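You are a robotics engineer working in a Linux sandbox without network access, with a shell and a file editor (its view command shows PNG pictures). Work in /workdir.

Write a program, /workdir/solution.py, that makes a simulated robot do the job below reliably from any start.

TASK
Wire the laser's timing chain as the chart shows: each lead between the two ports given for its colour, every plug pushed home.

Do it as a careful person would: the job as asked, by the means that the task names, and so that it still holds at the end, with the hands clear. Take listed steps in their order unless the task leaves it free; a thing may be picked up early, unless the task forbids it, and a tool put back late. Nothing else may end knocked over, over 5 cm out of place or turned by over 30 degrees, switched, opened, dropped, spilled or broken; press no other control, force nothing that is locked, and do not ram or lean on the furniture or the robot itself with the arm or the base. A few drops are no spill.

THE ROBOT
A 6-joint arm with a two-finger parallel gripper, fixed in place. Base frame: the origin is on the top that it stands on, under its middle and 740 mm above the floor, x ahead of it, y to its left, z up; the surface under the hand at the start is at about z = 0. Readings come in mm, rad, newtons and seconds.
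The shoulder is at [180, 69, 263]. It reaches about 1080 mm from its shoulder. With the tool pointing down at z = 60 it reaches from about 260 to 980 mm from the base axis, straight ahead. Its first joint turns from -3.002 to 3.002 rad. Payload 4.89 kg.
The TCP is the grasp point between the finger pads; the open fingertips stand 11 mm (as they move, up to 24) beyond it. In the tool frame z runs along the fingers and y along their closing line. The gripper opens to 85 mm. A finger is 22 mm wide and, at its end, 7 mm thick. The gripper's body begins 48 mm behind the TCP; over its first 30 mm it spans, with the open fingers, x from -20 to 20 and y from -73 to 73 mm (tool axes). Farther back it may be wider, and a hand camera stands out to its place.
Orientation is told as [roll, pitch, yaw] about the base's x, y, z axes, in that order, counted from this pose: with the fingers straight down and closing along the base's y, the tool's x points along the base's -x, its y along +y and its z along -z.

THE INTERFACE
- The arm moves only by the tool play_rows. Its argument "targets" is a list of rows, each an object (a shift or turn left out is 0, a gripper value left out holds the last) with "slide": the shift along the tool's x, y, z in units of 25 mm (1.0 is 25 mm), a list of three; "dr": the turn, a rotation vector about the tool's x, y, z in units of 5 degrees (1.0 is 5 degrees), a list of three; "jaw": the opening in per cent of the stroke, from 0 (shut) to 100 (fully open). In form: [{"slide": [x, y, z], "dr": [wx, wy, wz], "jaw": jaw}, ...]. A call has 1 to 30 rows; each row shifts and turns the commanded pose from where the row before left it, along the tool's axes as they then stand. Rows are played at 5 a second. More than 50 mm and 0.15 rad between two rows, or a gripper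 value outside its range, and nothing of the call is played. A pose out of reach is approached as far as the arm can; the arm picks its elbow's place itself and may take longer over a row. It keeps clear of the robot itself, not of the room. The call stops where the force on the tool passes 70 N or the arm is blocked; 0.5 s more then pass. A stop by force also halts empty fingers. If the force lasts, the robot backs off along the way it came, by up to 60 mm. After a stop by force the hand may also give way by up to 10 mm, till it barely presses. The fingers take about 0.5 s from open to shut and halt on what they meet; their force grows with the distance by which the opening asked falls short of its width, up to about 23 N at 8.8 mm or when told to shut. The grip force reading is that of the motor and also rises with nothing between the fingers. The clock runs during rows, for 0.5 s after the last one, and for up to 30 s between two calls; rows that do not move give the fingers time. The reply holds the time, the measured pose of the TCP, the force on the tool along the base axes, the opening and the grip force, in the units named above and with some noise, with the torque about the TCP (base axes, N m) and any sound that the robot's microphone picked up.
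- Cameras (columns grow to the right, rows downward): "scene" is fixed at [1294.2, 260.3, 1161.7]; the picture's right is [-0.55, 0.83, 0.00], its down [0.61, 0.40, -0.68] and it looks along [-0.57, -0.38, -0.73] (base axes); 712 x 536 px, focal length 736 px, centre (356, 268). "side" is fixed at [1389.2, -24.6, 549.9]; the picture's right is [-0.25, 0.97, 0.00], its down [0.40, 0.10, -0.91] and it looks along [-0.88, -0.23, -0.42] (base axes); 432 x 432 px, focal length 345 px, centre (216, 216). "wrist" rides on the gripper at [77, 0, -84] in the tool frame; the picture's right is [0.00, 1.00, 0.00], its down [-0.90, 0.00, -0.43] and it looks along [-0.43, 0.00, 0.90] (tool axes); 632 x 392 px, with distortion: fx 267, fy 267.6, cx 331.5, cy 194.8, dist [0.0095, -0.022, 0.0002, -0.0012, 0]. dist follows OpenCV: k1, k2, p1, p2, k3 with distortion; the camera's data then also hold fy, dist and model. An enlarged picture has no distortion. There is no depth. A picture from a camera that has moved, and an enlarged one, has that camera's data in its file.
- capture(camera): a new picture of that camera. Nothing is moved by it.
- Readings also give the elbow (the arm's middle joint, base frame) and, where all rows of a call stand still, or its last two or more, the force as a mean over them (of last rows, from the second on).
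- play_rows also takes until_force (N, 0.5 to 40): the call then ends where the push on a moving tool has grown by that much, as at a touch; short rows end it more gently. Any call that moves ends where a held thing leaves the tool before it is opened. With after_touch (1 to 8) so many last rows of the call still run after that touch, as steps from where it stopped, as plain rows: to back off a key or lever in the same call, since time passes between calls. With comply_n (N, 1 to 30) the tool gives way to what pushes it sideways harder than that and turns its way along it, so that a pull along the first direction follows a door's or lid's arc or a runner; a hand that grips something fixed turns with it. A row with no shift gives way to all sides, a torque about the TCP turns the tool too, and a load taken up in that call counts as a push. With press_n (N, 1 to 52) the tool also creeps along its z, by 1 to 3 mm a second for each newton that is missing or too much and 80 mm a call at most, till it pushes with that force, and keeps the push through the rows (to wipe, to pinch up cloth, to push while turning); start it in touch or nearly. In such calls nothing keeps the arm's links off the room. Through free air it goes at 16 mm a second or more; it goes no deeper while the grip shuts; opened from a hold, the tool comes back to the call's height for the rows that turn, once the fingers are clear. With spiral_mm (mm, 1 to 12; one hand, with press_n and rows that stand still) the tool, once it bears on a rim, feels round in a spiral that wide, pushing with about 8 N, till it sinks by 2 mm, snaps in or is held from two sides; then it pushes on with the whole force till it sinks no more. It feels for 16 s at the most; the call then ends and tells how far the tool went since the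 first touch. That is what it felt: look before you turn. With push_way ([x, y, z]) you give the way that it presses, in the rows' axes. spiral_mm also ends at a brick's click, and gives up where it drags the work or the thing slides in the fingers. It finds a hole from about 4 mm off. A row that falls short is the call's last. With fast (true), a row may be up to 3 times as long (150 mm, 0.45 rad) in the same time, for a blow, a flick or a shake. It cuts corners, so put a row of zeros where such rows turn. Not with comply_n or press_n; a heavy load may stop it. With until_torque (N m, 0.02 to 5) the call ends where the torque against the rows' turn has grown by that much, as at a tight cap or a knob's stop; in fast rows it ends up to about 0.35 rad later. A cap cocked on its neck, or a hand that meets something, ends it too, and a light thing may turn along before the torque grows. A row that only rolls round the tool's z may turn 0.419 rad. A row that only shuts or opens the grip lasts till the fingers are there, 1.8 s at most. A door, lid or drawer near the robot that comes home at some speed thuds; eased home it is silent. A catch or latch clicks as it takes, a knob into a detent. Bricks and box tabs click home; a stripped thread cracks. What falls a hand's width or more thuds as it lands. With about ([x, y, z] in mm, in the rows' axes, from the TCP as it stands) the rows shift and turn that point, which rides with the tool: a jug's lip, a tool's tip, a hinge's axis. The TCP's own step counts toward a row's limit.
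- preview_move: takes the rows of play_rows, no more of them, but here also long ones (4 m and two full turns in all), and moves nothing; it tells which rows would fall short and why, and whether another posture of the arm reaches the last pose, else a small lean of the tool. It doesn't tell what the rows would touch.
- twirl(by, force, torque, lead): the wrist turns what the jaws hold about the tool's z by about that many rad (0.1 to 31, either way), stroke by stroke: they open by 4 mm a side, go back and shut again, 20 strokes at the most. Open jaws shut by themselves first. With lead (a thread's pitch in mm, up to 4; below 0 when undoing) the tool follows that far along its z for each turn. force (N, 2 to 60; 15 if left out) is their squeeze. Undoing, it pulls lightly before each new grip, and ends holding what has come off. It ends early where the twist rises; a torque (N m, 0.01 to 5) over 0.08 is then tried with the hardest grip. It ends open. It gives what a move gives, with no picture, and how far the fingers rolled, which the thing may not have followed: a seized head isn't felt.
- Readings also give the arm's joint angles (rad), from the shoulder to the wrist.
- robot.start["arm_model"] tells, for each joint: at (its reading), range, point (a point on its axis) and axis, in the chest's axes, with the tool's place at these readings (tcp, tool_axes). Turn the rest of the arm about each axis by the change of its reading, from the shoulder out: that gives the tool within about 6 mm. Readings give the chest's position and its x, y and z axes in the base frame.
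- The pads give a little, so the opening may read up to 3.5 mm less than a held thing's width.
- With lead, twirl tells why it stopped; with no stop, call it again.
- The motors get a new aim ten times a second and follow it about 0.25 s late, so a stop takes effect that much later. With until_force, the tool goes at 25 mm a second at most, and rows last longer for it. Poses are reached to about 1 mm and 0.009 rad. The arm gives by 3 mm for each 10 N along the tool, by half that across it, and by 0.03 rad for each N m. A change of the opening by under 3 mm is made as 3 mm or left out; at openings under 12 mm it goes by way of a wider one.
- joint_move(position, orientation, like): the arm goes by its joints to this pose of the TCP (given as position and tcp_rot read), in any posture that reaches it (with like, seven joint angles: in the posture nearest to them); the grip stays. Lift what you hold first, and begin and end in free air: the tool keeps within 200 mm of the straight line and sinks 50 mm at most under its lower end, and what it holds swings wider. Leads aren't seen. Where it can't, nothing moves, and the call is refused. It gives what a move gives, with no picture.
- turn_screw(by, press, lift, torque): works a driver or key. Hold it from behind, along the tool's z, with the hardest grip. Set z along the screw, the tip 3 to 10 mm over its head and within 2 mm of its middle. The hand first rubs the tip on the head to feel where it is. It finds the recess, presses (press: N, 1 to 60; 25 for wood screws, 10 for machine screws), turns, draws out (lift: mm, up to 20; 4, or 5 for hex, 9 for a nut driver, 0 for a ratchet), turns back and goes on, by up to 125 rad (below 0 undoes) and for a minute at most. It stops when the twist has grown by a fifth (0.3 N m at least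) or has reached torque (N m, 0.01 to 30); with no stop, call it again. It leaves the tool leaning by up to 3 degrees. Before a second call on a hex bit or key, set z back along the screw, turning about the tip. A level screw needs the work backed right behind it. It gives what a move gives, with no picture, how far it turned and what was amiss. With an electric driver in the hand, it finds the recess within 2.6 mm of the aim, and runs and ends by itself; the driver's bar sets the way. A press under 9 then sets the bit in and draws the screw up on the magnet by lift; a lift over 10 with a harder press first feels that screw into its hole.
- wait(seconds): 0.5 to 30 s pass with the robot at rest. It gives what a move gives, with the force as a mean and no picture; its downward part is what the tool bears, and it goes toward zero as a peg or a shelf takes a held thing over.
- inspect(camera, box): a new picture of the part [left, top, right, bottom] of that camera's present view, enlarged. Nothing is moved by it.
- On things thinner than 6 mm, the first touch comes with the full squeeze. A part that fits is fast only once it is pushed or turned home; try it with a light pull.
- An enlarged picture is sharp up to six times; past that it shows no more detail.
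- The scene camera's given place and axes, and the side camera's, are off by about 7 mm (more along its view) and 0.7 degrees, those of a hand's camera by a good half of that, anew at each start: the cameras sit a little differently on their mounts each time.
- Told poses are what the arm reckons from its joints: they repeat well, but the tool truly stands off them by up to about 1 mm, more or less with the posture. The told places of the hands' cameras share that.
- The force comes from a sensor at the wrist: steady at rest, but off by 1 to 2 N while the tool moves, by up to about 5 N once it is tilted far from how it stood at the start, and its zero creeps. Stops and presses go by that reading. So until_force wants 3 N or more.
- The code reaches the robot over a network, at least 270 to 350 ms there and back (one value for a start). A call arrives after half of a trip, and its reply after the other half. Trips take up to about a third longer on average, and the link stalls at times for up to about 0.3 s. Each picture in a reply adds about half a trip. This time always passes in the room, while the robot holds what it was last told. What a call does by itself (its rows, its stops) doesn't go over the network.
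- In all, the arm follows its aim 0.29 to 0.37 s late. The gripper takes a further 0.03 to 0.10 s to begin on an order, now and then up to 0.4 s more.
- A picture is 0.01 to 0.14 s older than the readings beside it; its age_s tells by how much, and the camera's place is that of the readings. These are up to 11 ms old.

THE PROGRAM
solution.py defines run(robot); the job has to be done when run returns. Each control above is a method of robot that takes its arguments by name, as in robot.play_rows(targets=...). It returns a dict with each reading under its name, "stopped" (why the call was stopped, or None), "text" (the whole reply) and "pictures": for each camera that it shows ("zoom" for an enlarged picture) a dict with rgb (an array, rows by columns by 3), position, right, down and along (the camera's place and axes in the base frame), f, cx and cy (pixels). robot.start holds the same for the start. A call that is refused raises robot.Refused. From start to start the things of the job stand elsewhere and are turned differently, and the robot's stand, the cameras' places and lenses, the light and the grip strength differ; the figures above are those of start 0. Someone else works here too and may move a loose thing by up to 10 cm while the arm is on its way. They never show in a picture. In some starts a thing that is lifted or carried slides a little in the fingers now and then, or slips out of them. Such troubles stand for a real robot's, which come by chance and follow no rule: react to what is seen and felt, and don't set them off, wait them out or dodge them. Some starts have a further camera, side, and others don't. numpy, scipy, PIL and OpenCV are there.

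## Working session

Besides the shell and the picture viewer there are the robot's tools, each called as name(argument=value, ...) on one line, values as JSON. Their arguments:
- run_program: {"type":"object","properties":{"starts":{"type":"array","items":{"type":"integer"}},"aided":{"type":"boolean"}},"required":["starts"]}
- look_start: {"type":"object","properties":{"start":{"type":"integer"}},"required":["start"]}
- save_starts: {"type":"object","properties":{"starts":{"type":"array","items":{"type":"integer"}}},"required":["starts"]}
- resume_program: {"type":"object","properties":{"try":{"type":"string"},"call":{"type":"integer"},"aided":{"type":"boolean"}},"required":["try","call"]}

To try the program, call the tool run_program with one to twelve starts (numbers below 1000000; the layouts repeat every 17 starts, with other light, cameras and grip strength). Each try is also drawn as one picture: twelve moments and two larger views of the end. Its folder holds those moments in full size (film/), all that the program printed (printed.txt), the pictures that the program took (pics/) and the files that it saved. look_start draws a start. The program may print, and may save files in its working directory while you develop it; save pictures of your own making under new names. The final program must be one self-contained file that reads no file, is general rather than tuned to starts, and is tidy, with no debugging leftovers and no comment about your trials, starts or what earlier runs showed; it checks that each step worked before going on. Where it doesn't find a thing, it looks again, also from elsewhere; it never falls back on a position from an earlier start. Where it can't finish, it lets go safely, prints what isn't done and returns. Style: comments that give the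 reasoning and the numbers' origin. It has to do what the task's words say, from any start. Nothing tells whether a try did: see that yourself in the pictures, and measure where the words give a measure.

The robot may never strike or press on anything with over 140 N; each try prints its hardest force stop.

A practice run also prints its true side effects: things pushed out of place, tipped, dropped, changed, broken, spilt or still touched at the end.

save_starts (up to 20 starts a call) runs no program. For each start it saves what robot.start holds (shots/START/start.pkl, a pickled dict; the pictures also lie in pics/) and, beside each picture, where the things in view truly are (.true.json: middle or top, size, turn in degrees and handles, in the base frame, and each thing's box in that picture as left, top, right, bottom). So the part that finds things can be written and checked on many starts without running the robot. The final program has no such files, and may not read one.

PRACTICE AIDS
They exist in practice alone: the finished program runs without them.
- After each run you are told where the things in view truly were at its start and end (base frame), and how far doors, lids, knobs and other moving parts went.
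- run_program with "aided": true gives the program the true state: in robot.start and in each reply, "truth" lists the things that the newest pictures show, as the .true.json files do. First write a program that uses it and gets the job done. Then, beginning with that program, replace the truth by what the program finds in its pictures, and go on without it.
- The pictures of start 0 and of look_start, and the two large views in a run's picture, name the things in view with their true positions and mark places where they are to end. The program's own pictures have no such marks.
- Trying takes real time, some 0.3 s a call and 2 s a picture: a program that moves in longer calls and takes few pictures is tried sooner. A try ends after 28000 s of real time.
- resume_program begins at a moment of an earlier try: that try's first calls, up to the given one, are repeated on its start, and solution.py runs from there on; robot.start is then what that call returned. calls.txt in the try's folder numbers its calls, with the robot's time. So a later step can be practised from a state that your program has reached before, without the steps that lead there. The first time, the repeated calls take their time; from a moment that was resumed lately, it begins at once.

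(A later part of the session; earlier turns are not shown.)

```bash
cd /workdir/dev; cat parts/50_plugs.py parts/60_survey.py
```

```text
# -------------------------------------------------------------------------------------------------- plugs

# The leads' hues against the grey bench, as angles in the plane of `chroma`. They scatter by 5 degrees.
HUES = {"red": deg(2), "orange": deg(29), "yellow": deg(56), "green": deg(135), "blue": deg(-141)}


def chroma(rgb):
    """Colour without lightness, as complex numbers. It is made of logarithms, so a cast only adds a constant."""
    red, green, blue = np.moveaxis(np.log(np.asarray(rgb, np.float32) + 12), -1, 0)
    return red - (green + blue) / 2 + 0.866j * (green - blue)


def ink(rgb, colour, cast):
    """How strongly each pixel has a lead's colour: about 0.5 to 1 on it. For white it is the lightness."""
    tint = chroma(rgb) - cast
    if colour == "white":
        return (np.log(rgb.mean(-1) + 12) - 1.5 * np.maximum(np.abs(tint) - 0.12, 0)).astype(np.float32)
    tint = tint * np.exp(-1j * HUES[colour])
    tolerance = deg(30 if colour in ("green", "blue") else 14)  # red, orange and yellow are 27 degrees apart
    return (np.abs(tint) * np.exp(-(np.angle(tint) / tolerance) ** 4)).astype(np.float32)


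@dataclass(eq=False)
class Plug:
    colour: str
    tip: np.ndarray
    axis: np.ndarray  # from the cable toward the tip
    score: float = 0.0
    view: View = None  # the picture from above that it was found in

    def at(self, back):
        """The point of its axis so far behind the tip."""
        return self.tip - np.multiply.outer(back, self.axis)

    @property
    def middle(self):
        return self.at((COLLAR_END + BARREL_END) / 2)

    @property
    def heading(self):
        return math.atan2(self.axis[1], self.axis[0])

    @property
    def pitch(self):
        return math.asin(self.axis[2])

    def in_tool(self, pose):
        return replace(self, tip=pose.to_tool(self.tip), axis=self.axis @ pose.axes)

    def in_base(self, pose):
        return replace(self, tip=pose.to_base(self.tip), axis=pose.axes @ self.axis)


def find_plugs(view, bench, cast, colours):
    """The plugs of these colours that lie on the bench in a picture from above, to about 2 mm."""
    height, width = view.rgb.shape[:2]
    spots = view.at_height(grid(np.linspace(0, width, 9), np.linspace(0, height, 9)), PLUG_RADIUS)
    spots = bench.row.to_local(spots[np.linalg.norm(spots - view.place, axis=1) < 2.2 * view.place[2]])
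    us, ns = (np.arange(low, high, 1.5) for low, high in zip(spots.min(0)[:2], spots.max(0)[:2]))
    places = bench.row.to_base(grid(us, ns, [PLUG_RADIUS])).reshape(len(us), len(ns), 3)
    pixels = view.project(places)
    rgb = sample(blur(view.rgb, max(0.5, 0.5 * view.scale(places.mean((0, 1))))), pixels)
    # A plug from above, as points (behind the barrel's middle, aside) that have its colour or haven't.
    along = np.linspace(-10, 10, 7)
    parts = [grid(along, [-4.5]), grid(along, [4.5]), grid(np.linspace(14, 35, 8), [-1, 1]),  # barrel, boot, cable
             grid(along, [-9.5, 9.5]), grid([18, 22, 26], [-6.5, 6.5]),                       # beside them
             grid([-33, -36, -39], [-1, 1]), grid([-15, -18], [-5, 5])]                       # before the pin, collar
    shape, ends = np.concatenate(parts), np.cumsum([len(part) for part in parts])[:-1]
    found = []
    for colour in colours:
        image = ink(rgb, colour, cast)
        if colour == "white":
            ground = cv2.medianBlur(rgb.mean(2).astype(np.uint8), 25)
            image = np.maximum(image - np.log(ground + np.float32(12)), 0)
        image[~view.shows(pixels, 2)] = 0
        strength = cv2.dilate(blur(image, 1.3), np.ones((9, 9), np.uint8))
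        image = np.minimum(image / np.maximum(strength, 0.2 if colour == "white" else 0.4), 1)
        # A barrel is the only part of a lead that is wide enough to stay strong under this blur.
        for cell in peaks(blur(image, 2.7), 0.6, 5)[:12]:
            if bench.distance(places[tuple(cell)]) < 3:
                continue
            best = np.array([*cell, 0.0])
            for trials in (grid(np.arange(-6, 7, 1.5), np.arange(-6, 7, 1.5), np.radians(np.arange(0, 360, 12))),
                           grid(np.arange(-1.5, 1.6, 0.5), np.arange(-1.5, 1.6, 0.5), np.radians(np.arange(-9, 10, 3)))):
                row, column, turn = (best + trials).T[..., None]
                back, aside = shape.T / 1.5
                cells = np.stack([column - back * np.sin(turn) + aside * np.cos(turn),
                                  row - back * np.cos(turn) - aside * np.sin(turn)], -1)
                left, right, boot, *bare = (values.mean(1) for values in np.split(sample(image, cells), ends, axis=1))
                score = 0.375 * (left + right) + 0.25 * boot - np.dot([0.4, 0.3, 0.15, 0.2], bare)
                best = best + trials[score.argmax()]
            axis = level(bench.row.turn + best[2])
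            middle = bench.row.to_base([us[0] + 1.5 * best[0], ns[0] + 1.5 * best[1], PLUG_RADIUS])
            plug = Plug(colour, middle + axis * (COLLAR_END + BARREL_END) / 2, axis, float(score.max()), view)
            if plug.score > 0.55 and view.shows(view.project(plug.at([0, BOOT_END])), 4).all():
                found.append(plug)
    return distinct(found)


def distinct(plugs):
    """The best of each group of findings that are too near together to be different plugs."""
    kept = []
    for plug in sorted(plugs, key=lambda plug: -plug.score):
        if all(math.dist(plug.middle[:2], other.middle[:2]) > 11 for other in kept):
            kept.append(plug)
    return kept


def mark_leads(view, cast):
    """1 where a picture from above shows a lead of any colour, 0 where it shows the bare bench."""
    rgb = blur(view.rgb, 1.0)
    light = rgb.mean(2)
    ground = cv2.medianBlur(light.astype(np.uint8), 41)
    return ((np.abs(chroma(rgb) - cast) > 0.3) | (light + 12 > 1.3 * (ground + 12.0))).astype(np.float32)


def trace_cable(plug, cast, length=220.0, step=10.0):
    """Points and forward directions of the cable behind a plug, as far as its picture shows it."""
    view = plug.view
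    image = blur(ink(blur(view.rgb, 0.7), plug.colour, cast), 0.8)
    # A cable is what stands out from its surroundings as a thin line.
    image = np.minimum(cv2.morphologyEx(image, cv2.MORPH_TOPHAT, np.ones((15, 15), np.uint8)), 0.4)
    place, heading, trace = plug.at(BOOT_END), plug.heading + math.pi, []
    # Look three steps ahead along arcs, so that the trace goes straight on where cables cross.
    arcs = grid(np.radians(np.arange(-16, 17, 2)), np.arange(-0.02, 0.021, 0.005))
    ahead = np.arange(1, 3 * step + 1)
    while len(trace) * step < length:
        headings = heading + arcs[:, :1] + arcs[:, 1:] * ahead
        points = place + np.cumsum(np.stack([np.cos(headings), np.sin(headings), 0 * headings], -1), axis=1)
        pixels = view.project(points)
        score = (sample(image, pixels) * view.shows(pixels, 2)).mean(1) - 0.1 * np.abs(arcs[:, 0])
        best = score.argmax()
        if score[best] < 0.13:
            break
        place, heading = points[best, int(step) - 1], headings[best, int(step) - 1]
        trace.append((place, -level(heading)))
    return trace


def plug_edges():
    """A plug's edges as rows (part, behind the tip, radius, angle round from the camera's side, way, in ink).

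    The colour, or else the lightness, falls off across an edge: way 0 is sideways, 1 toward the tip, -1 back.
    """
    sides, arc = [-math.pi / 2, math.pi / 2], np.radians(np.linspace(-60, 60, 13))
    boot = grid(np.linspace(44, 51, 6), sides)
    return np.concatenate([
        grid([0], np.linspace(19, 39, 11), [PLUG_RADIUS], [-math.pi / 2], [0], [1]),   # the barrel's sides
        grid([1], np.linspace(19, 39, 11), [PLUG_RADIUS], [math.pi / 2], [0], [1]),
        grid([2], [COLLAR_END], [PLUG_RADIUS], arc, [1], [1]),                         # its border with the collar
        [(3, back, np.interp(back, [BARREL_END, BOOT_END], BOOT_RADII), side, 0, 1) for back, side in boot],
        grid([4], [BARREL_END - 0.2], [PLUG_RADIUS - 0.2], arc, [-1], [0]),            # its shaded rear face
        grid([5], [BARREL_END], [BOOT_RADII[0]], arc[::2], [1], [0]),
        grid([6], [BOOT_END], [BOOT_RADII[1]], arc[::2], [-1], [0]),                   # the boot's shaded end
    ])


PLUG_EDGES = plug_edges()


def edge_pixels(plug, view, outward=0.0):
    """Where the view shows the plug's edges, or points so far across them."""
    _, back, radius, angle, way, _ = PLUG_EDGES.T
    middle = plug.at(back)
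    toward = view.place - middle
    toward -= np.outer(toward @ plug.axis, plug.axis)
    distance = np.linalg.norm(toward, axis=1)
    angle = np.where(way == 0, np.sign(angle) * np.arccos(radius / distance), angle)  # where the ray grazes
    spoke = unit(toward) * np.cos(angle)[:, None] + np.cross(plug.axis, unit(toward)) * np.sin(angle)[:, None]
    across = np.where(way[:, None] == 0, spoke, np.outer(way, plug.axis))
    return view.project(middle + spoke * radius[:, None] + across * outward)


def fit_plug(guess, views, cast, spread, up=UP, reaches=(4.0, 2.0, 1.0)):
    """Fit a plug to its edges in enlarged pictures; its score is the share of each part's edges that are met.

    `spread` tells how far the guess may be out: along, aside and up (mm), in heading and in pitch.
    """
    aside = unit(np.cross(up, guess.axis))
    axes = np.array([guess.axis, aside, np.cross(guess.axis, aside)])

    def placed(x):
        axis = unit(np.array([1.0, x[3], x[4]]) @ axes)
        return replace(guess, tip=guess.middle + x[:3] @ axes + axis * (COLLAR_END + BARREL_END) / 2, axis=axis)

    images = []
    for view in views:
        rgb = blur(view.rgb, max(0.7, 0.15 * view.scale(guess.middle)))
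        images.append((ink(rgb, guess.colour, cast), np.log(rgb.mean(2) + 12)))
    part, in_ink = PLUG_EDGES[:, 0], PLUG_EDGES[:, 5:] > 0
    x = np.zeros(5)
    for reach in reaches:
        plug, marks = placed(x), []
        for view, (inked, light) in zip(views, images):
            pixels, scale = edge_pixels(plug, view), view.scale(plug.middle)
            normals = unit(edge_pixels(plug, view, 0.1) - pixels)
            offsets = np.linspace(-reach, reach, 61)
            line = pixels[:, None] + normals[:, None] * offsets[:, None] * scale
            fall = -np.gradient(np.where(in_ink, sample(inked, line), sample(light, line)), offsets, axis=1)
            best = fall.argmax(1)
            clear = (best > 0) & (best < 60) & (fall.max(1) > 0.12) & view.shows(pixels, 3)
            marks.append((view, line[np.arange(len(line)), best], normals / scale, clear))

        def misses(x):
            plug = placed(x)
            return np.array([np.where(clear, ((edge_pixels(plug, view) - found) * normals).sum(1), 9.0)
                             for view, found, normals, clear in marks])

        # The edges count by Cauchy's weights, so that a cable across the plug doesn't drag the fit.
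        soft = 0.2 * reach
        fit = least_squares(lambda x: np.append(np.sign(m := misses(x)) * np.sqrt(np.log1p((m / soft) ** 2)), x / spread),
                            x, x_scale=spread)
        x = fit.x
    met = np.abs(misses(x)) < 0.5
    return replace(placed(x), score=np.array([met[:, part == index].mean() for index in np.unique(part)]))


def held_edges():
    """The edges that a plug shows between the pads: points (behind the tip, aside, up), and points just across them."""
    def circle(back, radius, angles, further, wider):
        angles = np.radians(angles)
        return [np.column_stack([0 * angles + b, r * np.sin(angles), r * np.cos(angles)])
                for b, r in ((back, radius), (back + further, radius + wider))]

    flank = np.linspace(85, 130, 6)
    parts = [circle(COLLAR_END, PLUG_RADIUS, np.linspace(-65, 65, 19), -0.1, 0.1),
             circle(BARREL_END - 0.5, PLUG_RADIUS - 0.12, np.linspace(-60, 60, 13), -0.1, 0.1),
             circle(BARREL_END - 0.5, PLUG_RADIUS - 0.12, np.append(flank, -flank), 0, 0.1)]
    parts += [circle(back, np.interp(back, [BARREL_END, BOOT_END], BOOT_RADII) - 0.1, np.array([-90, 90]), 0, 0.1)
              for back in np.linspace(47.5, 51.5, 5)]
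    return [np.concatenate(points) for points in zip(*parts)]


def fit_held(guess, view, cast, reach=1.0):
    """Fit a held plug, in the tool frame, to a picture; its score is how clearly its edges show, from 0 to 1.

    The pads leave it free to slide along (10 mm), to sink (5 mm) and to swing (24 degrees): `reach` scales these.
    """
    edges, across = held_edges()
    pivot = guess.at(30.0)
    tilt = math.asin(guess.axis[2])

    def frames(x):
        along, rise, swing, aside = np.atleast_2d(x).T
        axis = np.column_stack([-np.cos(tilt + swing), 0 * swing, np.sin(tilt + swing)])
        up = np.cross([0, -1, 0], axis)
        return pivot + axis * (30 + along[:, None]) + up * rise[:, None] + np.outer(aside, [0, 1, 0]), axis, up

    def pixels(x, points):
        tip, axis, up = (v[:, None] for v in frames(x))
        return view.project(view.pose.to_base(tip - axis * points[:, :1] + points[:, 1:2] * [0, 1, 0] + up * points[:, 2:]))

    best = np.zeros(4)
    scale = view.scale(view.pose.to_base(pivot))
    # Seen from the camera, sinking looks much like sliding back; only the plug's size tells them apart.
    sight = unit(pivot - view.pose.to_tool(view.place))
    sight = np.array([sight @ guess.axis, sight @ np.cross([0, -1, 0], guess.axis), 0, 0])
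    ways = np.array([[-sight[1], sight[0], 0, 0], sight, [0, 0, deg(3), 0], [0, 0, 0, 1]])
    for soft, counts, steps in ((0.5, (round(14 * reach), round(3 * reach), round(11 * reach), 1), (0.5, 2.5, 0.7, 0.7)),
                                (0.25, (3, 4, 4, 2), (0.2, 1.0, 0.25, 0.25)), (0.15, (2, 4, 3, 2), (0.1, 0.4, 0.12, 0.1))):
        rgb = blur(view.rgb, soft * scale)
        image = np.dstack([np.log(rgb + 12), ink(rgb, guess.colour, cast)])
        trials = best + grid(*(np.arange(-count, count + 1) * step for count, step in zip(counts, steps))) @ ways
        normals = unit(pixels(best, across) - pixels(best, edges)) * soft * scale
        places = pixels(trials, edges)
        fall = sample(image, places - normals) - sample(image, places + normals)
        # Light and shade vary, so any change counts; but at the collar it has to be the lead's colour that ends.
        contrast = np.where(edges[:, 0] == COLLAR_END, 2 * np.maximum(fall[..., 3], 0), np.linalg.norm(fall[..., :3], axis=-1))
        clear = (contrast / (contrast + 0.35)).mean(1)
        index = (clear - np.abs(trials @ np.linalg.inv(ways)) @ [0.002, 0.006, 0.005, 0]).argmax()  # the least slip wins a tie
        best = trials[index]
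    tip, axis, _ = frames(best)
    return Plug(guess.colour, tip[0], axis[0], clear[index])


# --------------------------------------------------------------------------------------------- the survey

class Unfinished(Exception):
    """The job can't be carried on."""


def around(point, radius):
    return point + grid(*[[-radius, radius]] * 3)


def survey(arm):
    """Find the instruments and their ports, and calibrate the hand camera on them."""
    robot = arm.robot
    guesses = [guess_row(View(picture)) for name, picture in robot.start["pictures"].items() if name != "wrist"]
    for row, _ in sorted(guesses, key=lambda guess: -guess[1]):
        bench = arm.bench = Bench(row)
        # Stay far off at first: this guess may be 50 mm out.
        for u, elevation in ((-80, 38), (-20, 46), (-140, 42)):
            target = row.to_base([u, 0, PORT_HEIGHT])
            if arm.travel([arm.viewpoint(target, row.inward - deg(aside), deg(elevation), 330) for aside in (0, 15, 30)],
                          least_clearance=70, jaw=STROKE) \
                    and bench.fit_row(arm.look(row.to_base(grid([u - 220, u + 220], [0], [0, 80])))):
                break
        else:
            continue
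        break
    else:
        raise Unfinished("the instruments were not found")

    for name in ("oscilloscope", "gate unit", "laser driver"):
        frame = bench.frames[name]
        target = frame.to_base([0, 10, PORT_HEIGHT])
        for aside, elevation, distance in ((0, 45, 280), (-25, 42, 290), (-45, 38, 310), (-15, 55, 330), (15, 50, 300)):
            if arm.travel([arm.viewpoint(target, frame.inward + deg(aside), deg(elevation), distance)], least_clearance=60) \
                    and bench.fit_instrument(arm.look(frame.to_base(grid([-120, 120], [-30, 60], [PORT_HEIGHT]))), name):
                break
        else:
            raise Unfinished(f"the {name}'s ports were not found")

    # Views from different sides and heights tell the camera's error apart from the ports' places.
    # (ports, turn from straight on, elevation, distance)
    stations = [(("LAMP", "Q-SWITCH"), -25, 35, 220), (("LAMP", "Q-SWITCH"), 35, 35, 220),
                (("A", "B", "C", "D", "E"), 35, 38, 250), (("A", "B", "C", "D", "E"), 0, 60, 250),
                (("A", "B", "C", "D", "E"), -40, 30, 240), (("D", "E", "GATE", "MONITOR"), 0, 38, 210),
                (("GATE", "MONITOR"), -40, 32, 200), (("CH 1", "CH 2", "TRIG"), -50, 28, 270),
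                (("CH 1", "CH 2", "TRIG"), -10, 50, 240)]
    sightings = []

    def sight(ports, aside, elevation, distance):
        places = np.array([bench.port(port) for port in ports])
        goals = [arm.viewpoint(places.mean(0), bench.panel(ports[0]).inward + deg(aside - more), deg(elevation + up),
                               distance + back, deg(drop))
                 for more, up, back, drop in ((0, 0, 0, 0), (15, 5, 20, 0), (25, 10, 30, -10), (35, 10, 60, -15))]
        if arm.travel(goals, least_clearance=25):
            view = arm.look([around(place, 20) for place in places])
            pixels = {port: bench.see_port(view, port, 15) for port in ports}
            sightings.extend((view, port, pixel) for port, pixel in pixels.items() if pixel is not None)

    for count, station in enumerate(stations):
        sight(*station)
        if count > 2 and sightings:
            arm.camera_error, _ = bench.adjust(sightings)
    for aside, elevation in ((-20, 45), (10, 42), (-35, 40), (None, None)):
        arm.camera_error, misses = bench.adjust(sightings)
        good = [port for (_, port, _), miss in zip(sightings, misses) if miss < 1.5]
        unsure = [ports for _, _, _, ports, _ in INSTRUMENTS.values() if sum(good.count(port) > 1 for port in ports) < 2]
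        if not unsure:
            return bench
        if aside is None:
            raise Unfinished(f"the ports {[port for ports in unsure for port in ports]} were not seen well")
        for ports in unsure:
            sight(tuple(ports), aside, elevation, 240)
```

```bash
cd /workdir/dev; cat parts/30_ports.py harness.py pic.py logs.py kept.py
```

```text
# ---------------------------------------------------------------------------------- instruments and ports

# The row of instruments as coarse patches of colour: (u's, n's, z's, RGB) in the frame of the delay generator.
ROW_PATCHES = [
    (range(190, 330, 45), [-40, -100], [128], (90, 90, 95)),      # laser driver: top, front
    (range(190, 330, 45), [10], [60], (38, 40, 45)),
    (range(-105, 106, 35), [-15, -50], [104], (215, 215, 205)),   # delay generator: top, front
    (range(-105, 106, 35), [0], [25, 60], (165, 165, 152)),
    (range(-255, -150, 25), [-15, -50], [104], (120, 155, 130)),  # gate unit: top, front
    (range(-255, -150, 25), [0], [25, 60], (70, 100, 82)),
    (range(-480, -300, 35), [-15, -50], [144], (150, 160, 178)),  # oscilloscope: top, front, screen
    (range(-480, -300, 35), [0], [25], (135, 142, 155)),
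    (range(-410, -300, 35), [0], [104], (30, 33, 38)),
    (range(-450, 130, 50), [40, 150], [0], (110, 115, 120)),      # the bench before them
]


def tones(rgb):
    """Lightness, greenness and warmth in logarithms: exposure and colour cast only add constants to them."""
    red, green, blue = np.moveaxis(np.log(np.asarray(rgb, np.float32) + 8), -1, 0)
    return np.stack([(red + green + blue) / 3, green - (red + blue) / 2, red - blue], -1)


def guess_row(view):
    """The row's frame, to a few cm, from a fixed camera's picture, and how well it matches (1 at best)."""
    points = np.concatenate([grid(u, n, z) for u, n, z, _ in ROW_PATCHES]).astype(float)
    wanted = tones([rgb for u, n, z, rgb in ROW_PATCHES for _ in grid(u, n, z)])
    wanted = unit((wanted - wanted.mean(0)).T).T
    image = tones(blur(view.rgb, 1.5))

    def match(frames):
        x, y, cos, sin = frames[:, :1], frames[:, 1:2], np.cos(frames[:, 2:]), np.sin(frames[:, 2:])
        u, n, z = points.T
        seen = sample(image, view.project(np.stack([x + cos * u - sin * n, y + sin * u + cos * n, 0 * x + z], -1)))
        seen -= seen.mean(1, keepdims=True)
        return ((seen * wanted).sum(1) / (np.linalg.norm(seen, axis=1) + 1e-3)).mean(1)

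    # Try the gate unit's green top at each of the greenest places within the arm's reach, in every turn.
    places = grid(np.arange(-700, 1100, 20.0), np.arange(-1100, 1100, 20.0), [INSTRUMENTS["gate unit"][2]])
    pixels = view.project(places)
    green = np.where(view.shows(pixels), sample(blur(image[..., 1], 6.0), pixels), -1)
    places = places[np.argsort(-green)[:300]]
    tried = [np.column_stack([places[:, :2] - Frame(0, 0, turn).to_base([-205, -30, 0])[:2], np.full(300, turn)])
             for turn in np.radians(np.arange(-180, 180, 5))]
    best = np.concatenate(tried)[np.concatenate([match(frames) for frames in tried]).argmax()]
    near = best + grid(np.arange(-30, 31, 5), np.arange(-30, 31, 5), np.radians(np.arange(-6, 7, 1.5)))
    score = match(near)
    return Frame(*near[np.argsort(-score)[:20]].mean(0)), score.max()


def find_rings(view, frame, u_range, z_range):
    """Pixels of what looks like a port on this part of a panel's plane, the best first, with their scores."""
    step = 0.5
    us, zs = np.arange(u_range[0] - 7, u_range[1] + 7.1, step), np.arange(z_range[0] - 7, z_range[1] + 7.1, step)
    pixels = view.project(frame.to_base(grid(us, [0.0], zs))).reshape(len(us), len(zs), 2)
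    light = sample(np.log(blur(view.rgb.mean(2), 0.7) + 10), pixels)
    radius = np.hypot(*np.mgrid[-14:15, -14:15]) * step
    inside = (radius <= 6.6).astype(np.float32)  # what lies outside the ring differs from panel to panel
    wanted = blur(radius > HOLE_RADIUS, 1.5)
    wanted = (wanted - (wanted * inside).sum() / inside.sum()) * inside
    mean, square = (cv2.filter2D(v, -1, inside / inside.sum()) for v in (light, light * light))
    # The constant keeps faint mottling from scoring like a hole.
    spread = np.sqrt(np.maximum(square - mean * mean, 0) + 0.05 ** 2)
    score = cv2.filter2D(light, -1, wanted / np.linalg.norm(wanted)) / (spread * math.sqrt(inside.sum()))
    score[~view.shows(pixels, 2)] = 0
    score, pixels = score[14:-14, 14:-14], pixels[14:-14, 14:-14]
    return [(pixels[i, j], score[i, j]) for i, j in peaks(score, 0.7, 8)]


def centre_ring(view, frame, pixel):
    """The exact pixel of a port's middle, from the edges of its hole and ring; None if they don't fit."""
    ray, normal = view.ray(pixel), frame.axes[1]
    middle = view.place - ray * frame.to_local(view.place)[1] / (ray @ normal)
    light = np.log(blur(view.rgb.mean(2), max(0.6, 0.15 * view.scale(middle))) + 10)
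    angles = np.linspace(0, math.tau, 48, endpoint=False)
    spokes = np.outer(np.cos(angles), frame.axes[0]) + np.outer(np.sin(angles), UP)
    for reach in (1.5, 0.8):
        offsets = np.linspace(-reach, reach, 41)
        rows, misses = [], []
        for index, (radius, sign) in enumerate([(HOLE_RADIUS, 1), (RING_RADIUS, -1)]):
            profile = sample(light, view.project(middle + spokes[:, None] * (radius + offsets)[:, None]))
            slope = sign * np.gradient(profile, offsets, axis=1)
            best = slope.argmax(1)
            clear = (best > 0) & (best < 40) & (slope.max(1) > 0.08)
            # Unknowns: the middle's shift, and each edge's radius, which blur changes a little.
            rows.append(np.column_stack([np.cos(angles), np.sin(angles), np.tile(np.eye(2)[index], (48, 1))])[clear])
            misses.append(offsets[best][clear])
        rows, misses = np.concatenate(rows), np.concatenate(misses)
        if len(rows) < 36:
            return None
        fit = least_squares(lambda x: np.append(rows @ x - misses, x[2:]), np.zeros(4), loss="cauchy", f_scale=0.15)
        middle = middle + fit.x[0] * frame.axes[0] + fit.x[1] * UP
    return view.project(middle) if (np.abs(fit.fun[:-2]) < 0.3).sum() >= 36 else None


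class Bench:
    """The instruments: where their ports are, and what room they leave to the arm."""

    def __init__(self, row):
        self.frames = {name: row.shifted(spec[0]) for name, spec in INSTRUMENTS.items()}
        self.owner = {port: name for name, spec in INSTRUMENTS.items() for port in spec[3]}
        self.port_height = PORT_HEIGHT
        self.filled = set()  # the ports that have their plugs

    @property
    def row(self):
        return self.frames["delay generator"]

    def panel(self, port):
        return self.frames[self.owner[port]]

    def port(self, port):
        return self.panel(port).to_base([INSTRUMENTS[self.owner[port]][3][port], 0.0, self.port_height])

    def see_port(self, view, port, within):
        """The pixel of that port, sought so many mm around where it should be, or None."""
        panel = self.panel(port)
        u, _, z = panel.to_local(self.port(port))
        for pixel, _ in find_rings(view, panel, (u - within, u + within), (z - within, z + within))[:2]:
            pixel = centre_ring(view, panel, pixel)
            if pixel is not None:
                return pixel
        return None

    def fit_row(self, view):
        """Shift and turn the row so that its pattern of ports lies on the rings in a wide picture."""
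        rings = find_rings(view, self.row, (-520, 200), (-20, 100))[:60]
        if len(rings) < 5:
            return False
        spots = view.at_height(np.array([pixel for pixel, _ in rings]), PORT_HEIGHT)
        us = np.array([middle + u for name, (middle, _, _, ports, _) in INSTRUMENTS.items()
                       for u in ports.values() if name != "laser driver"])
        best, best_score = None, 4.0  # five ports at least: fewer could be shifted along the row by a port
        for (a, b), (ua, ub) in itertools.product(itertools.permutations(spots, 2), itertools.combinations(us, 2)):
            if not 80 < ua - ub < 280 or abs(math.dist(a, b) / (ua - ub) - 1) > 0.04:
                continue
            turn = math.atan2(a[1] - b[1], a[0] - b[0])
            frame = Frame(*((a + b) / 2 - level(turn) * (ua + ub) / 2)[:2], turn)
            if abs(wrap(turn - self.row.turn)) > deg(15) or math.hypot(frame.x - self.row.x, frame.y - self.row.y) > 110:
                continue
            miss = np.linalg.norm(frame.to_base(grid(us, [0], [PORT_HEIGHT]))[:, None] - spots, axis=2).min(1)
            score = np.maximum(1 - (miss / 8) ** 2, 0).sum()
            if score > best_score:
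                best, best_score = frame, score
        if best is not None:
            self.frames = Bench(best).frames
        return best is not None

    def fit_instrument(self, view, name):
        """Place an instrument, which may stand out of line, by its pattern of ports in a wide picture."""
        frame, us = self.frames[name], list(INSTRUMENTS[name][3].values())
        rings = find_rings(view, frame, (-170, 170), (-50, 100))[:30]
        spots = np.array([view.at_height(pixel, self.port_height) for pixel, _ in rings])
        scores = np.array([score for _, score in rings])
        best, best_score = None, 0.7 * (len(us) - 0.5)  # all of its ports have to be there
        for a, b in itertools.permutations(spots, 2):
            turn = math.atan2(a[1] - b[1], a[0] - b[0])
            found = Frame(*((a + b) / 2 - level(turn) * (us[0] + us[-1]) / 2)[:2], turn)
            u, n, _ = frame.to_local([found.x, found.y, 0])
            if abs(math.dist(a, b) / (us[0] - us[-1]) - 1) > 0.05 or abs(wrap(turn - frame.turn)) > deg(35) \
                    or abs(u) > 110 or abs(n) > 110:
                continue
            miss = np.linalg.norm(found.to_base(grid(us, [0], [self.port_height]))[:, None] - spots, axis=2)
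            # Among equally good patterns, take the one nearest to the instrument's place in the row.
            score = (scores * (miss < 4)).max(1).sum() - math.hypot(u, n) / 1000
            if score > best_score:
                best, best_score = found, score
        if best is not None:
            self.frames[name] = best
        return best is not None

    def adjust(self, sightings):
        """Fit the instruments' frames and the hand camera's error to (view, port, pixel) sightings.

        Returns that error and each sighting's miss in mm.
        """
        views = list({id(view): view for view, _, _ in sightings}.values())
        # Each instrument is counted from the row's frame, so one that isn't seen yet moves with the row.
        others = [name for name in self.frames if self.frames[name] is not self.row]
        start = np.concatenate([np.zeros(6), [PORT_HEIGHT, self.row.x, self.row.y, self.row.turn]] + [
            [*self.row.to_local([f.x, f.y, 0])[:2], f.turn - self.row.turn] for f in map(self.frames.get, others)])
        # The camera's error is told as about 0.4 degrees and 4 mm, and more along its view.
        spread = np.concatenate([[deg(0.4)] * 3, [4.0, 4.0, 10.0], [0.5, 20.0, 20.0, deg(5)]] + [[15.0, 15.0, deg(5)]] * 3)

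        def misses(x):
            for view in views:
                view.correct(x[:6])
            self.port_height, row = x[6], Frame(*x[7:10])
            self.frames["delay generator"] = row
            for name, (u, n, turn) in zip(others, x[10:].reshape(-1, 3)):
                self.frames[name] = Frame(*row.to_base([u, n, 0])[:2], row.turn + turn)
            ports = {port: self.port(port) for port in self.owner}
            return np.array([(view.project(ports[port]) - pixel) / view.scale(ports[port])
                             for view, port, pixel in sightings])

        fit = least_squares(lambda x: np.append(misses(x).ravel() / 0.3, (x - start) / spread), start,
                            x_scale=spread, loss="soft_l1", f_scale=2.0)
        return fit.x[:6], np.linalg.norm(misses(fit.x), axis=1)

    def distance(self, points):
        """Each point's distance from the instruments, their knobs and plugs, and the chart (below 0 inside)."""
        def from_box(local, middle, half):
            beyond = np.abs(local - middle) - half
            return np.linalg.norm(np.maximum(beyond, 0), axis=-1) + np.minimum(beyond.max(-1), 0)

        # The chart's lower edge is 85 mm behind the panels and 165 mm up; it leans back by over 30 degrees.
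        _, n, z = np.moveaxis(self.row.to_local(points), -1, 0)
        least = np.maximum(n + 80, (n + 80) * math.cos(deg(30)) + (z - 165) * math.sin(deg(30)))
        for name, (_, width, height, ports, knobs) in INSTRUMENTS.items():
            local = self.frames[name].to_local(points)
            least = np.minimum(least, from_box(local, [0, -INSTRUMENT_DEPTH / 2, 0],
                                               [width / 2, INSTRUMENT_DEPTH / 2, height]))
            for u, z in knobs:
                least = np.minimum(least, from_box(local, [u, 0, z], [KNOB_RADIUS, KNOB_LENGTH, KNOB_RADIUS]))
            for port in self.filled & ports.keys():
                least = np.minimum(least, from_box(local, [ports[port], 0, PORT_HEIGHT],
                                                   [PLUG_RADIUS, BOOT_END - PIN_END, PLUG_RADIUS]))
        return least



# ===================== development harness (not part of the final program) =====================
import pickle as _pickle, time as _time
np.set_printoptions(precision=2, suppress=True, linewidth=200)
class _Recorder:
    def __init__(self, robot):
        self._r = robot; self.Refused = robot.Refused; self.start = robot.start; self.calls = 0
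        self._f = open('log.pkl', 'wb'); self._put('start', {}, robot.start)
    def _put(self, name, kw, rep):
        if isinstance(rep, dict):
            rep = dict(rep)
            rep['pictures'] = {k: dict(v, rgb=cv2.imencode('.webp', v['rgb'], [cv2.IMWRITE_WEBP_QUALITY, 97])[1]) for k, v in rep.get('pictures', {}).items()}
        _pickle.dump((name, kw, rep), self._f); self._f.flush()
    def __getattr__(self, name):
        def call(**kw):
            try: rep = getattr(self._r, name)(**kw)
            except self.Refused as e:
                self._put(name, kw, str(e)); print('REFUSED', name, e); raise
            self.calls += 1
            self._put(name, kw, rep)
            return rep
        return call
_real_run = run
def run(robot):
    t = _time.time(); c = _time.process_time()
    try: _real_run(_Recorder(robot))
    finally: print('real %.0f s, cpu %.0f s' % (_time.time() - t, _time.process_time() - c))
_R=[None]
_init=_Recorder.__init__
def _init2(self,robot): _init(self,robot); _R[0]=self
_Recorder.__init__=_init2
_notes=open('notes.txt','w')
def note(*a,level=1):
    _notes.write('[%d] '%_R[0].calls+' '.join(str(x) for x in a)+'\n'); _notes.flush()
_print=print
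def print(*a): note('!!',*a); _print(*a)
_kept=open('kept.pkl','wb')
def keep(tag,job,view,plug=None):
    p=plug or job.arm.held or Plug('red',UP,UP)
    _pickle.dump((tag,_R[0].calls,job.cast,dict(colour=p.colour,tip=p.tip,axis=p.axis),vars(view)|{'leads':None,'filled':set(job.bench.filled),'pose':vars(getattr(view,'pose',job.arm.now)),'rgb':cv2.imencode('.webp',view.rgb,[cv2.IMWRITE_WEBP_QUALITY, 101 if tag!='down' else 100])[1]},
        {k:vars(f) for k,f in job.bench.frames.items()},job.bench.port_height),_kept); _kept.flush()
"""pic.py cols scale run:call ...  -> montage of the last picture taken at or before each call"""
import sys; sys.path.insert(0,'/workdir/dev')
import logs, cv2, numpy as np
from montage import montage
cols,scale=int(sys.argv[1]),float(sys.argv[2]); cache={}; ims=[]; run=None
for a in sys.argv[3:]:
    if ':' in a: run,a=a.split(':')
    if run not in cache: cache[run]=[e for e in logs.read(run,False) if not isinstance(e[2],str)]
    L=cache[run]; i=min(int(a),len(L)-1)
    while not L[i][2].get('pictures'): i-=1
    im=cv2.imdecode(list(L[i][2]['pictures'].values())[0]['rgb'],1)[...,::-1].copy()
    im=cv2.resize(im,None,fx=scale,fy=scale,interpolation=cv2.INTER_AREA)
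    cv2.putText(im,f'{run[4:]}:{i}',(4,16),0,0.5,(255,0,255),1); ims.append(im)
montage(ims,cols,'/workdir/dev/m1.png')
import pickle, cv2, numpy as np, sys
def read(d,pics=True):
    out=[]
    with open(f'/workdir/runs/{d}/log.pkl','rb') as f:
        while True:
            try: n,kw,rep=pickle.load(f)
            except Exception: break
            if pics and isinstance(rep,dict):
                for p in rep['pictures'].values(): p['rgb']=cv2.imdecode(p['rgb'],1)
            out.append((n,kw,rep))
    return out
if __name__=='__main__':
    L=read(sys.argv[1],False); a=int(sys.argv[2]); b=int(sys.argv[3]) if len(sys.argv)>3 else len(L)
    for i,(n,kw,rep) in list(enumerate(L))[a:b]:
        if isinstance(rep,str): print(i,n,'REFUSED',rep); continue
        if n=='preview_move': print(i,'preview',len(kw['targets']),rep['text'][:260]); continue
        if 'position' in rep: print(i,n,len(kw.get('targets',[])),{k:v for k,v in kw.items() if k!='targets'},'t',rep['clock'],rep['position'],rep['tcp_rot'],'F',rep['ft_force'],'w',rep['grip_width'],(rep['stopped'] or '')[:60],{k:v for k,v in rep.items() if k not in ('position','tcp_rot','ft_force','ft_torque','grip_width','gripper_force','clock','joint angles','elbow','chest position','chest axes','text','pictures','stopped','truth','mean force','arm_model') and 'joints allow' not in k})
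        else: print(i,n,kw)
import sys; sys.path.insert(0,'/workdir/dev')
from sol import *
import pickle, glob
np.set_printoptions(precision=2,suppress=True,linewidth=200)
def load(pattern):
    out=[]
    for d in sorted(glob.glob('/workdir/runs/'+pattern)):
        with open(d+'/kept.pkl','rb') as f:
            while True:
                try: tag,call,cast,p,v,frames,ph=pickle.load(f)
                except Exception: break
                w=View.__new__(View); w.__dict__.update(v); w.rgb=cv2.imdecode(v['rgb'],1); w.pose=Pose(**v['pose'])
                b=Bench(Frame(0,0,0)); b.frames={k:Frame(**x) for k,x in frames.items()}; b.port_height=ph
                out.append(dict(run=d.split('/')[-1],tag=tag,call=call,cast=cast,plug=Plug(**p),view=w,bench=b))
    return out
```

```bash
cd /workdir/runs; for s in 1 3 5 6; do echo "=== $s"; grep -v -e "  ports" -e "  push True" -e "  held" -e "  sits" 021_start$s/notes.txt | cut -c1-170 | awk '!seen[substr($0,index($0,"]"))]++' ; done
```

```text
=== 1
[75] rolls {'TRIG': -10, 'CH 1': -10} {'CH 2': {'CH 1', 'TRIG'}}
[75] == yellow B [62. 62.] -60 0.95
[81]   measured [ 607.6 -342.1    5.9] 1.7 2 [0.95 1.   0.96 0.83 0.81 1.   1.  ]
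[81]   hold Hold(tilt=20, back=38, sink=5.5)
[110] == yellow Q-SWITCH [27. 93.] -24 0.97
[116]   measured [ 571.3 -310.5    5.3] 0.6 2 [0.82 0.91 0.88 0.79 0.88 0.71 0.93]
[144] == orange MONITOR [-105.  111.] 87 0.94
[150]   measured [ 440.  -291.8    5.8] 0.9 2 [1.   1.   1.   0.96 0.92 1.   1.  ]
[178] == orange CH 1 [-102.  166.] 90 0.96
[184]   measured [ 442.5 -237.4    6.6] 0.3 2 [1.   1.   1.   0.96 0.92 1.   1.  ]
[213] == blue D [-169.  142.] 102 0.99
[219]   measured [ 375.9 -261.5    6.3] 0.4 2 [0.86 1.   1.   0.88 0.96 1.   0.93]
[247] == blue TRIG [-210.  266.] 111 0.99
[259]   measured [ 336.4 -136.8    5.1] 1.0 2 [1.   1.   1.   1.   0.85 1.   1.  ]
[259]   hold Hold(tilt=12, back=44, sink=2.4)
[318] !! blue lead to TRIG: neither the plug nor its cable can be reached
[324] == blue TRIG [-210.  266.] 111 0.98
[385] == blue TRIG [-209.  266.] 111 0.98
[507] == red A [ 12. 207.] -54 0.98
[513]   measured [ 557.8 -197.1    5.5] 1.3 2 [1.   1.   1.   0.96 0.85 0.86 0.93]
[541] == red LAMP [-25. 232.] -60 0.99
[547]   measured [ 520.3 -172.6    6.2] 0.6 2 [1.   1.   1.   0.96 0.77 0.93 1.  ]
[638] == green C [138. 251.] -90 0.98
[644]   measured [ 684.  -153.3    5.9] 0.5 2 [1.   1.   1.   1.   0.92 0.86 0.93]
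[673] == green GATE [ 56. 370.] -120 0.98
[680]   measured [603.7 -35.2   5.8] 0.5 2 [1.   1.   1.   1.   0.92 0.93 0.93]
[709] == blue TRIG [-209.  267.] 111 0.98
[770] == blue TRIG [-209.  267.] 111 0.99
[831] == white E [-45. 303.] 99 0.89
[837]   measured [ 499.8 -100.8    5.8] 1.3 2 [1.   1.   0.73 1.   0.85 0.79 1.  ]
[866] == white CH 2 [-20. 364.] 111 0.85
[872]   measured [525.1 -39.3   6.3] 1.0 2 [1.   1.   0.69 1.   0.73 1.   1.  ]
[933] !! Not done: no plug in TRIG.
[933] !! real 693 s, cpu 91 s
=== 3
[71] rolls {'TRIG': -10, 'CH 2': -10} {'CH 1': {'CH 2', 'TRIG'}}
[71] == yellow B [ 15. 115.] -63 0.98
[77]   measured [ 560.9 -339.3    5.6] 0.2 2 [0.82 0.95 0.96 0.92 0.85 0.93 0.93]
[77]   hold Hold(tilt=20, back=38, sink=5.5)
[105] == yellow Q-SWITCH [ -8. 154.] -60 0.96
[111]   measured [ 536.3 -301.4    4.9] 1.2 2 [1.   1.   1.   1.   0.81 0.71 0.93]
[139] == red A [ 95. 162.] -72 0.99
[145]   measured [ 640.2 -292.2    5.4] 0.8 2 [0.95 1.   1.   1.   0.85 0.93 1.  ]
[173] == red LAMP [ 80. 199.] -75 0.99
[179]   measured [ 625.6 -255.8    5.6] 0.9 2 [1.   1.   1.   1.   0.73 0.86 0.93]
[208] == blue TRIG [-143.  112.] 126 0.98
[214]   measured [ 401.7 -341.9    5.4] 0.5 2 [0.95 1.   0.96 0.83 0.88 0.71 1.  ]
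[247] == blue D [-118.   79.] 117 0.97
[247]   hold None
[247] !! blue lead to D: neither the plug nor its cable can be reached
[253] == blue D [-118.   79.] 117 0.98
[265] == blue D [-118.   79.] 117 0.99
[274] == blue D [-119.   79.] 117 0.98
[280] == white E [-171.  290.] 123 0.82
[287]   measured [ 373.8 -164.1    5.2] 1.2 2 [1.   1.   0.81 1.   0.96 0.93 1.  ]
[315] == white CH 2 [-182.  337.] 114 0.85
[323]   measured [ 362.9 -116.7    5.5] 1.1 2 [1.   1.   0.85 1.   1.   1.   1.  ]
[357] !! white lead to CH 2: the port can't be reached with the plug held so
[372] == white CH 2 [-181.  341.] 126 0.86
[379]   measured [ 363.  -113.5    5.6] 0.7 2 [1.   1.   0.85 1.   1.   1.   1.  ]
[425] == white CH 2 [-182.  341.] 126 0.86
[432]   measured [ 362.7 -113.7    6.5] -0.2 2 [1.   1.   0.88 1.   1.   1.   1.  ]
[478] == white CH 2 [-182.  341.] 129 0.86
[485]   measured [ 363.4 -113.2    5.6] 0.1 2 [1.   1.   0.85 1.   1.   1.   1.  ]
[531] == white CH 2 [-182.  340.] 126 0.86
[538]   measured [ 363.8 -113.3    5.4] 0.6 2 [1.   1.   0.88 1.   1.   1.   1.  ]
[584] == white CH 2 [-182.  340.] 129 0.85
[591]   measured [ 363.9 -113.5    5.7] 0.3 2 [1.   1.   0.85 1.   0.92 1.   1.  ]
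[637] == white CH 2 [-181.  341.] 129 0.86
[644]   measured [ 364.4 -113.2    6. ] -0.3 2 [1.   1.   0.85 1.   0.92 0.93 1.  ]
[690] == white CH 2 [-181.  342.] 126 0.85
[697]   measured [ 363.9 -112.5    6.2] 0.1 2 [1.   1.   0.85 1.   0.96 1.   1.  ]
[749] == white CH 2 [-180.  342.] 126 0.85
[756]   measured [ 363.8 -112.8    6.2] -0.0 2 [1.   1.   0.85 1.   0.92 0.93 1.  ]
[808] == white CH 2 [-180.  342.] 126 0.83
[815]   measured [ 364.3 -112.6    5.8] 0.3 2 [1.   1.   0.85 1.   0.96 0.93 0.93]
[852] == orange MONITOR [-103.  153.] 108 0.96
[858]   measured [ 440.4 -302.     5.6] 0.6 2 [0.86 1.   1.   0.96 1.   0.93 1.  ]
[885] == orange CH 1 [-111.  244.] 60 0.97
[891]   measured [ 432.6 -210.1    5.6] 1.0 2 [1.   1.   1.   1.   0.92 1.   1.  ]
[919] == green C [128. 248.] -123 0.98
[924]   laying [ 813. -295.   25.] to [ 832. -264.   27.] -25 2.7
[931] == green C [140. 264.] -108 0.81
[938]   measured [ 685.3 -190.1    6.1] -3.1 2 [0.95 1.   1.   0.96 0.81 0.86 0.93]
[938]   hold Hold(tilt=12, back=39, sink=2.4)
[941] !! green lead to C: the fingers came down on something
[947] == green C [190. 239.] 54 0.77
[957] == green C [191. 239.] 51 0.77
[977] == green C [193. 235.] 51 0.78
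[987] == green C [194. 234.] 51 0.79
[997] == green C [194. 233.] 51 0.8
[1028] !! Not done: no plug in C, GATE, D, CH 2.
[1028] !! real 701 s, cpu 99 s
=== 5
[75] rolls {'A': 20, 'TRIG': -10, 'CH 1': -10} {'CH 2': {'CH 1', 'TRIG'}}
[75] == blue D [-140.   68.] 93 0.97
[81]   measured [ 404.6 -336.5    6. ] 0.4 2 [0.59 1.   1.   0.75 0.96 0.93 1.  ]
[81]   hold Hold(tilt=20, back=38, sink=5.5)
[109] == blue TRIG [-88. 127.] 36 0.95
[115]   measured [ 456.3 -278.5    5.5] 1.0 2 [1.   1.   1.   1.   0.92 1.   1.  ]
[149] == yellow B [-31.  61.] -81 0.96
[156]   measured [ 514.5 -344.2    6. ] 1.5 2 [1.   0.95 0.85 0.83 0.73 0.64 0.79]
[156]   hold Hold(tilt=27, back=38, sink=5.5)
[184] == yellow Q-SWITCH [-48.  92.] -75 0.96
[190]   measured [ 497.4 -313.5    5.4] 1.1 2 [0.95 0.95 0.92 0.96 0.81 0.57 0.71]
[219] == orange MONITOR [-82. 162.] 60 0.96
[225]   measured [ 462.1 -242.5    6. ] 0.9 2 [1.   1.   1.   0.92 0.96 0.86 1.  ]
[253] == orange CH 1 [-43. 180.] 66 0.96
[259]   measured [ 500.5 -224.1    5.6] 1.0 2 [1.   0.95 1.   0.96 0.96 1.   1.  ]
[288] == green C [ 33. 311.] -60 0.97
[294]   measured [577.5 -95.3   5.7] 1.0 2 [1.   1.   1.   0.96 0.81 0.93 0.93]
[322] == green GATE [-48. 357.] -90 0.99
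[328]   measured [497.8 -48.8   5.9] 0.3 2 [1.   1.   1.   1.   0.88 0.86 1.  ]
[355] == white E [-80. 324.] 99 0.89
[361]   measured [464.2 -80.3   6.2] 0.8 2 [1.   1.   0.73 1.   0.88 1.   1.  ]
[389] == white CH 2 [-72. 414.] 123 0.9
[395]   measured [472.1   9.4   6.4] 0.8 2 [1.   1.   0.69 1.   0.92 0.86 1.  ]
[407] !! white lead to CH 2: the port can't be reached with the plug held so
[440] == white CH 2 [-72. 413.] 123 0.89
[446]   measured [472.8   9.3   5.6] 1.4 2 [1.   1.   0.73 1.   0.88 1.   1.  ]
[491] == white CH 2 [-72. 414.] 123 0.89
[497]   measured [472.3   9.1   6.4] 0.7 2 [1.   1.   0.73 1.   0.85 0.86 1.  ]
[542] == white CH 2 [-73. 413.] 123 0.89
[548]   measured [472.6   9.1   6.1] 1.0 2 [1.   1.   0.73 1.   0.92 0.93 1.  ]
[593] == white CH 2 [-72. 413.] 123 0.91
[599]   measured [472.4  10.    5.9] 1.2 2 [1.   1.   0.73 1.   0.85 1.   0.93]
[644] == white CH 2 [-73. 415.] 123 0.9
[650]   measured [472.   10.7   6. ] 1.1 2 [1.   1.   0.73 1.   0.85 0.93 1.  ]
[701]   measured [472.6  10.2   5.6] 1.1 2 [1.   1.   0.73 1.   0.81 1.   1.  ]
[746] == white CH 2 [-72. 414.] 123 0.91
[752]   measured [472.4   9.8   6.4] 0.7 2 [1.   1.   0.73 1.   0.88 0.86 1.  ]
[797] == red A [ 73. 202.] -114 0.89
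[797]   hold None
[797] !! red lead to A: neither the plug nor its cable can be reached
[803] == white CH 2 [-71. 414.] 123 0.89
[809]   measured [473.2   9.6   5.5] 1.3 2 [1.   1.   0.73 1.   0.88 1.   1.  ]
[854] == white CH 2 [-72. 413.] 123 0.9
[860]   measured [473.    9.2   6.1] 0.8 2 [1.   1.   0.73 1.   0.88 1.   1.  ]
[878] == red A [ 72. 202.] -111 0.96
[883]   laying [ 660. -219.   25.] to [ 762. -124.   27.] -40 2.9
[890] == red A [108. 210.] -96 0.97
[896]   measured [ 653.  -195.8    6.3] 0.9 2 [0.95 1.   1.   1.   0.65 0.79 0.86]
[924] == red LAMP [184. 324.] 177 0.97
[930]   measured [728.  -80.4   5.6] 0.8 2 [0.95 1.   1.   0.92 0.77 0.93 0.93]
[988] !! Not done: no plug in CH 2.
[988] !! real 723 s, cpu 73 s
=== 6
[74] rolls {'TRIG': -10, 'CH 1': -10} {'CH 2': {'CH 1', 'TRIG'}}
[74] == yellow B [ 2. 88.] -111 0.96
[80]   measured [ 546.8 -317.2    5.4] 0.6 2 [1.   0.91 0.96 0.88 0.88 0.79 0.93]
[80]   hold Hold(tilt=20, back=38, sink=5.5)
[109] == yellow Q-SWITCH [-16. 174.] -84 0.96
[115]   measured [ 529.8 -230.6    5.3] 1.1 2 [1.   0.95 0.92 0.96 0.73 0.64 1.  ]
[143] == red A [ 73. 190.] -90 0.99
[149]   measured [ 618.3 -215.     5.6] 0.8 2 [1.   1.   1.   1.   0.88 1.   1.  ]
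[177] == red LAMP [ 17. 266.] -87 0.99
[183]   measured [ 562.4 -139.6    5.8] 0.5 2 [1.   1.   1.   1.   0.73 0.93 0.93]
[211] == orange MONITOR [-154.  170.] 102 0.95
[217]   measured [ 390.8 -235.4    5.4] 1.3 2 [0.86 1.   1.   0.92 0.92 0.93 1.  ]
[245] == orange CH 1 [-167.  212.] 105 0.95
[252]   measured [ 378.3 -193.2    5.7] 1.0 2 [0.91 1.   1.   0.92 0.96 1.   1.  ]
[252]   hold Hold(tilt=12, back=39, sink=2.4)
[280] == blue TRIG [-217.  106.] 108 0.91
[286]   measured [ 328.8 -299.2    4.9] 1.6 2 [0.91 1.   1.   0.33 0.96 0.93 1.  ]
[319] == blue D [-204.   65.] 105 0.94
[319]   hold None
[319] !! blue lead to D: neither the plug nor its cable can be reached
[337] == blue D [-204.   64.] 105 0.94
[343] == white E [-72. 217.] 96 0.88
[349]   measured [ 472.5 -188.3    5.9] 0.9 2 [1.   1.   0.88 1.   0.92 0.93 1.  ]
[377] == white CH 2 [-53. 319.] 111 0.92
[383]   measured [491.2 -85.7   6.2] 0.7 2 [1.   1.   0.92 1.   0.73 0.86 0.93]
[420] == green C [  8. 302.] -72 0.98
[426]   measured [ 552.1 -103.     5.3] 0.9 2 [1.   1.   1.   1.   0.81 1.   1.  ]
[454] == green GATE [-80. 370.] -108 0.98
[460]   measured [465.1 -34.9   5.6] 0.6 2 [0.95 1.   1.   1.   0.88 1.   1.  ]
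[488] == blue D [-203.   65.] 105 0.94
[530] !! Not done: no plug in D.
[530] !! real 493 s, cpu 51 s
```

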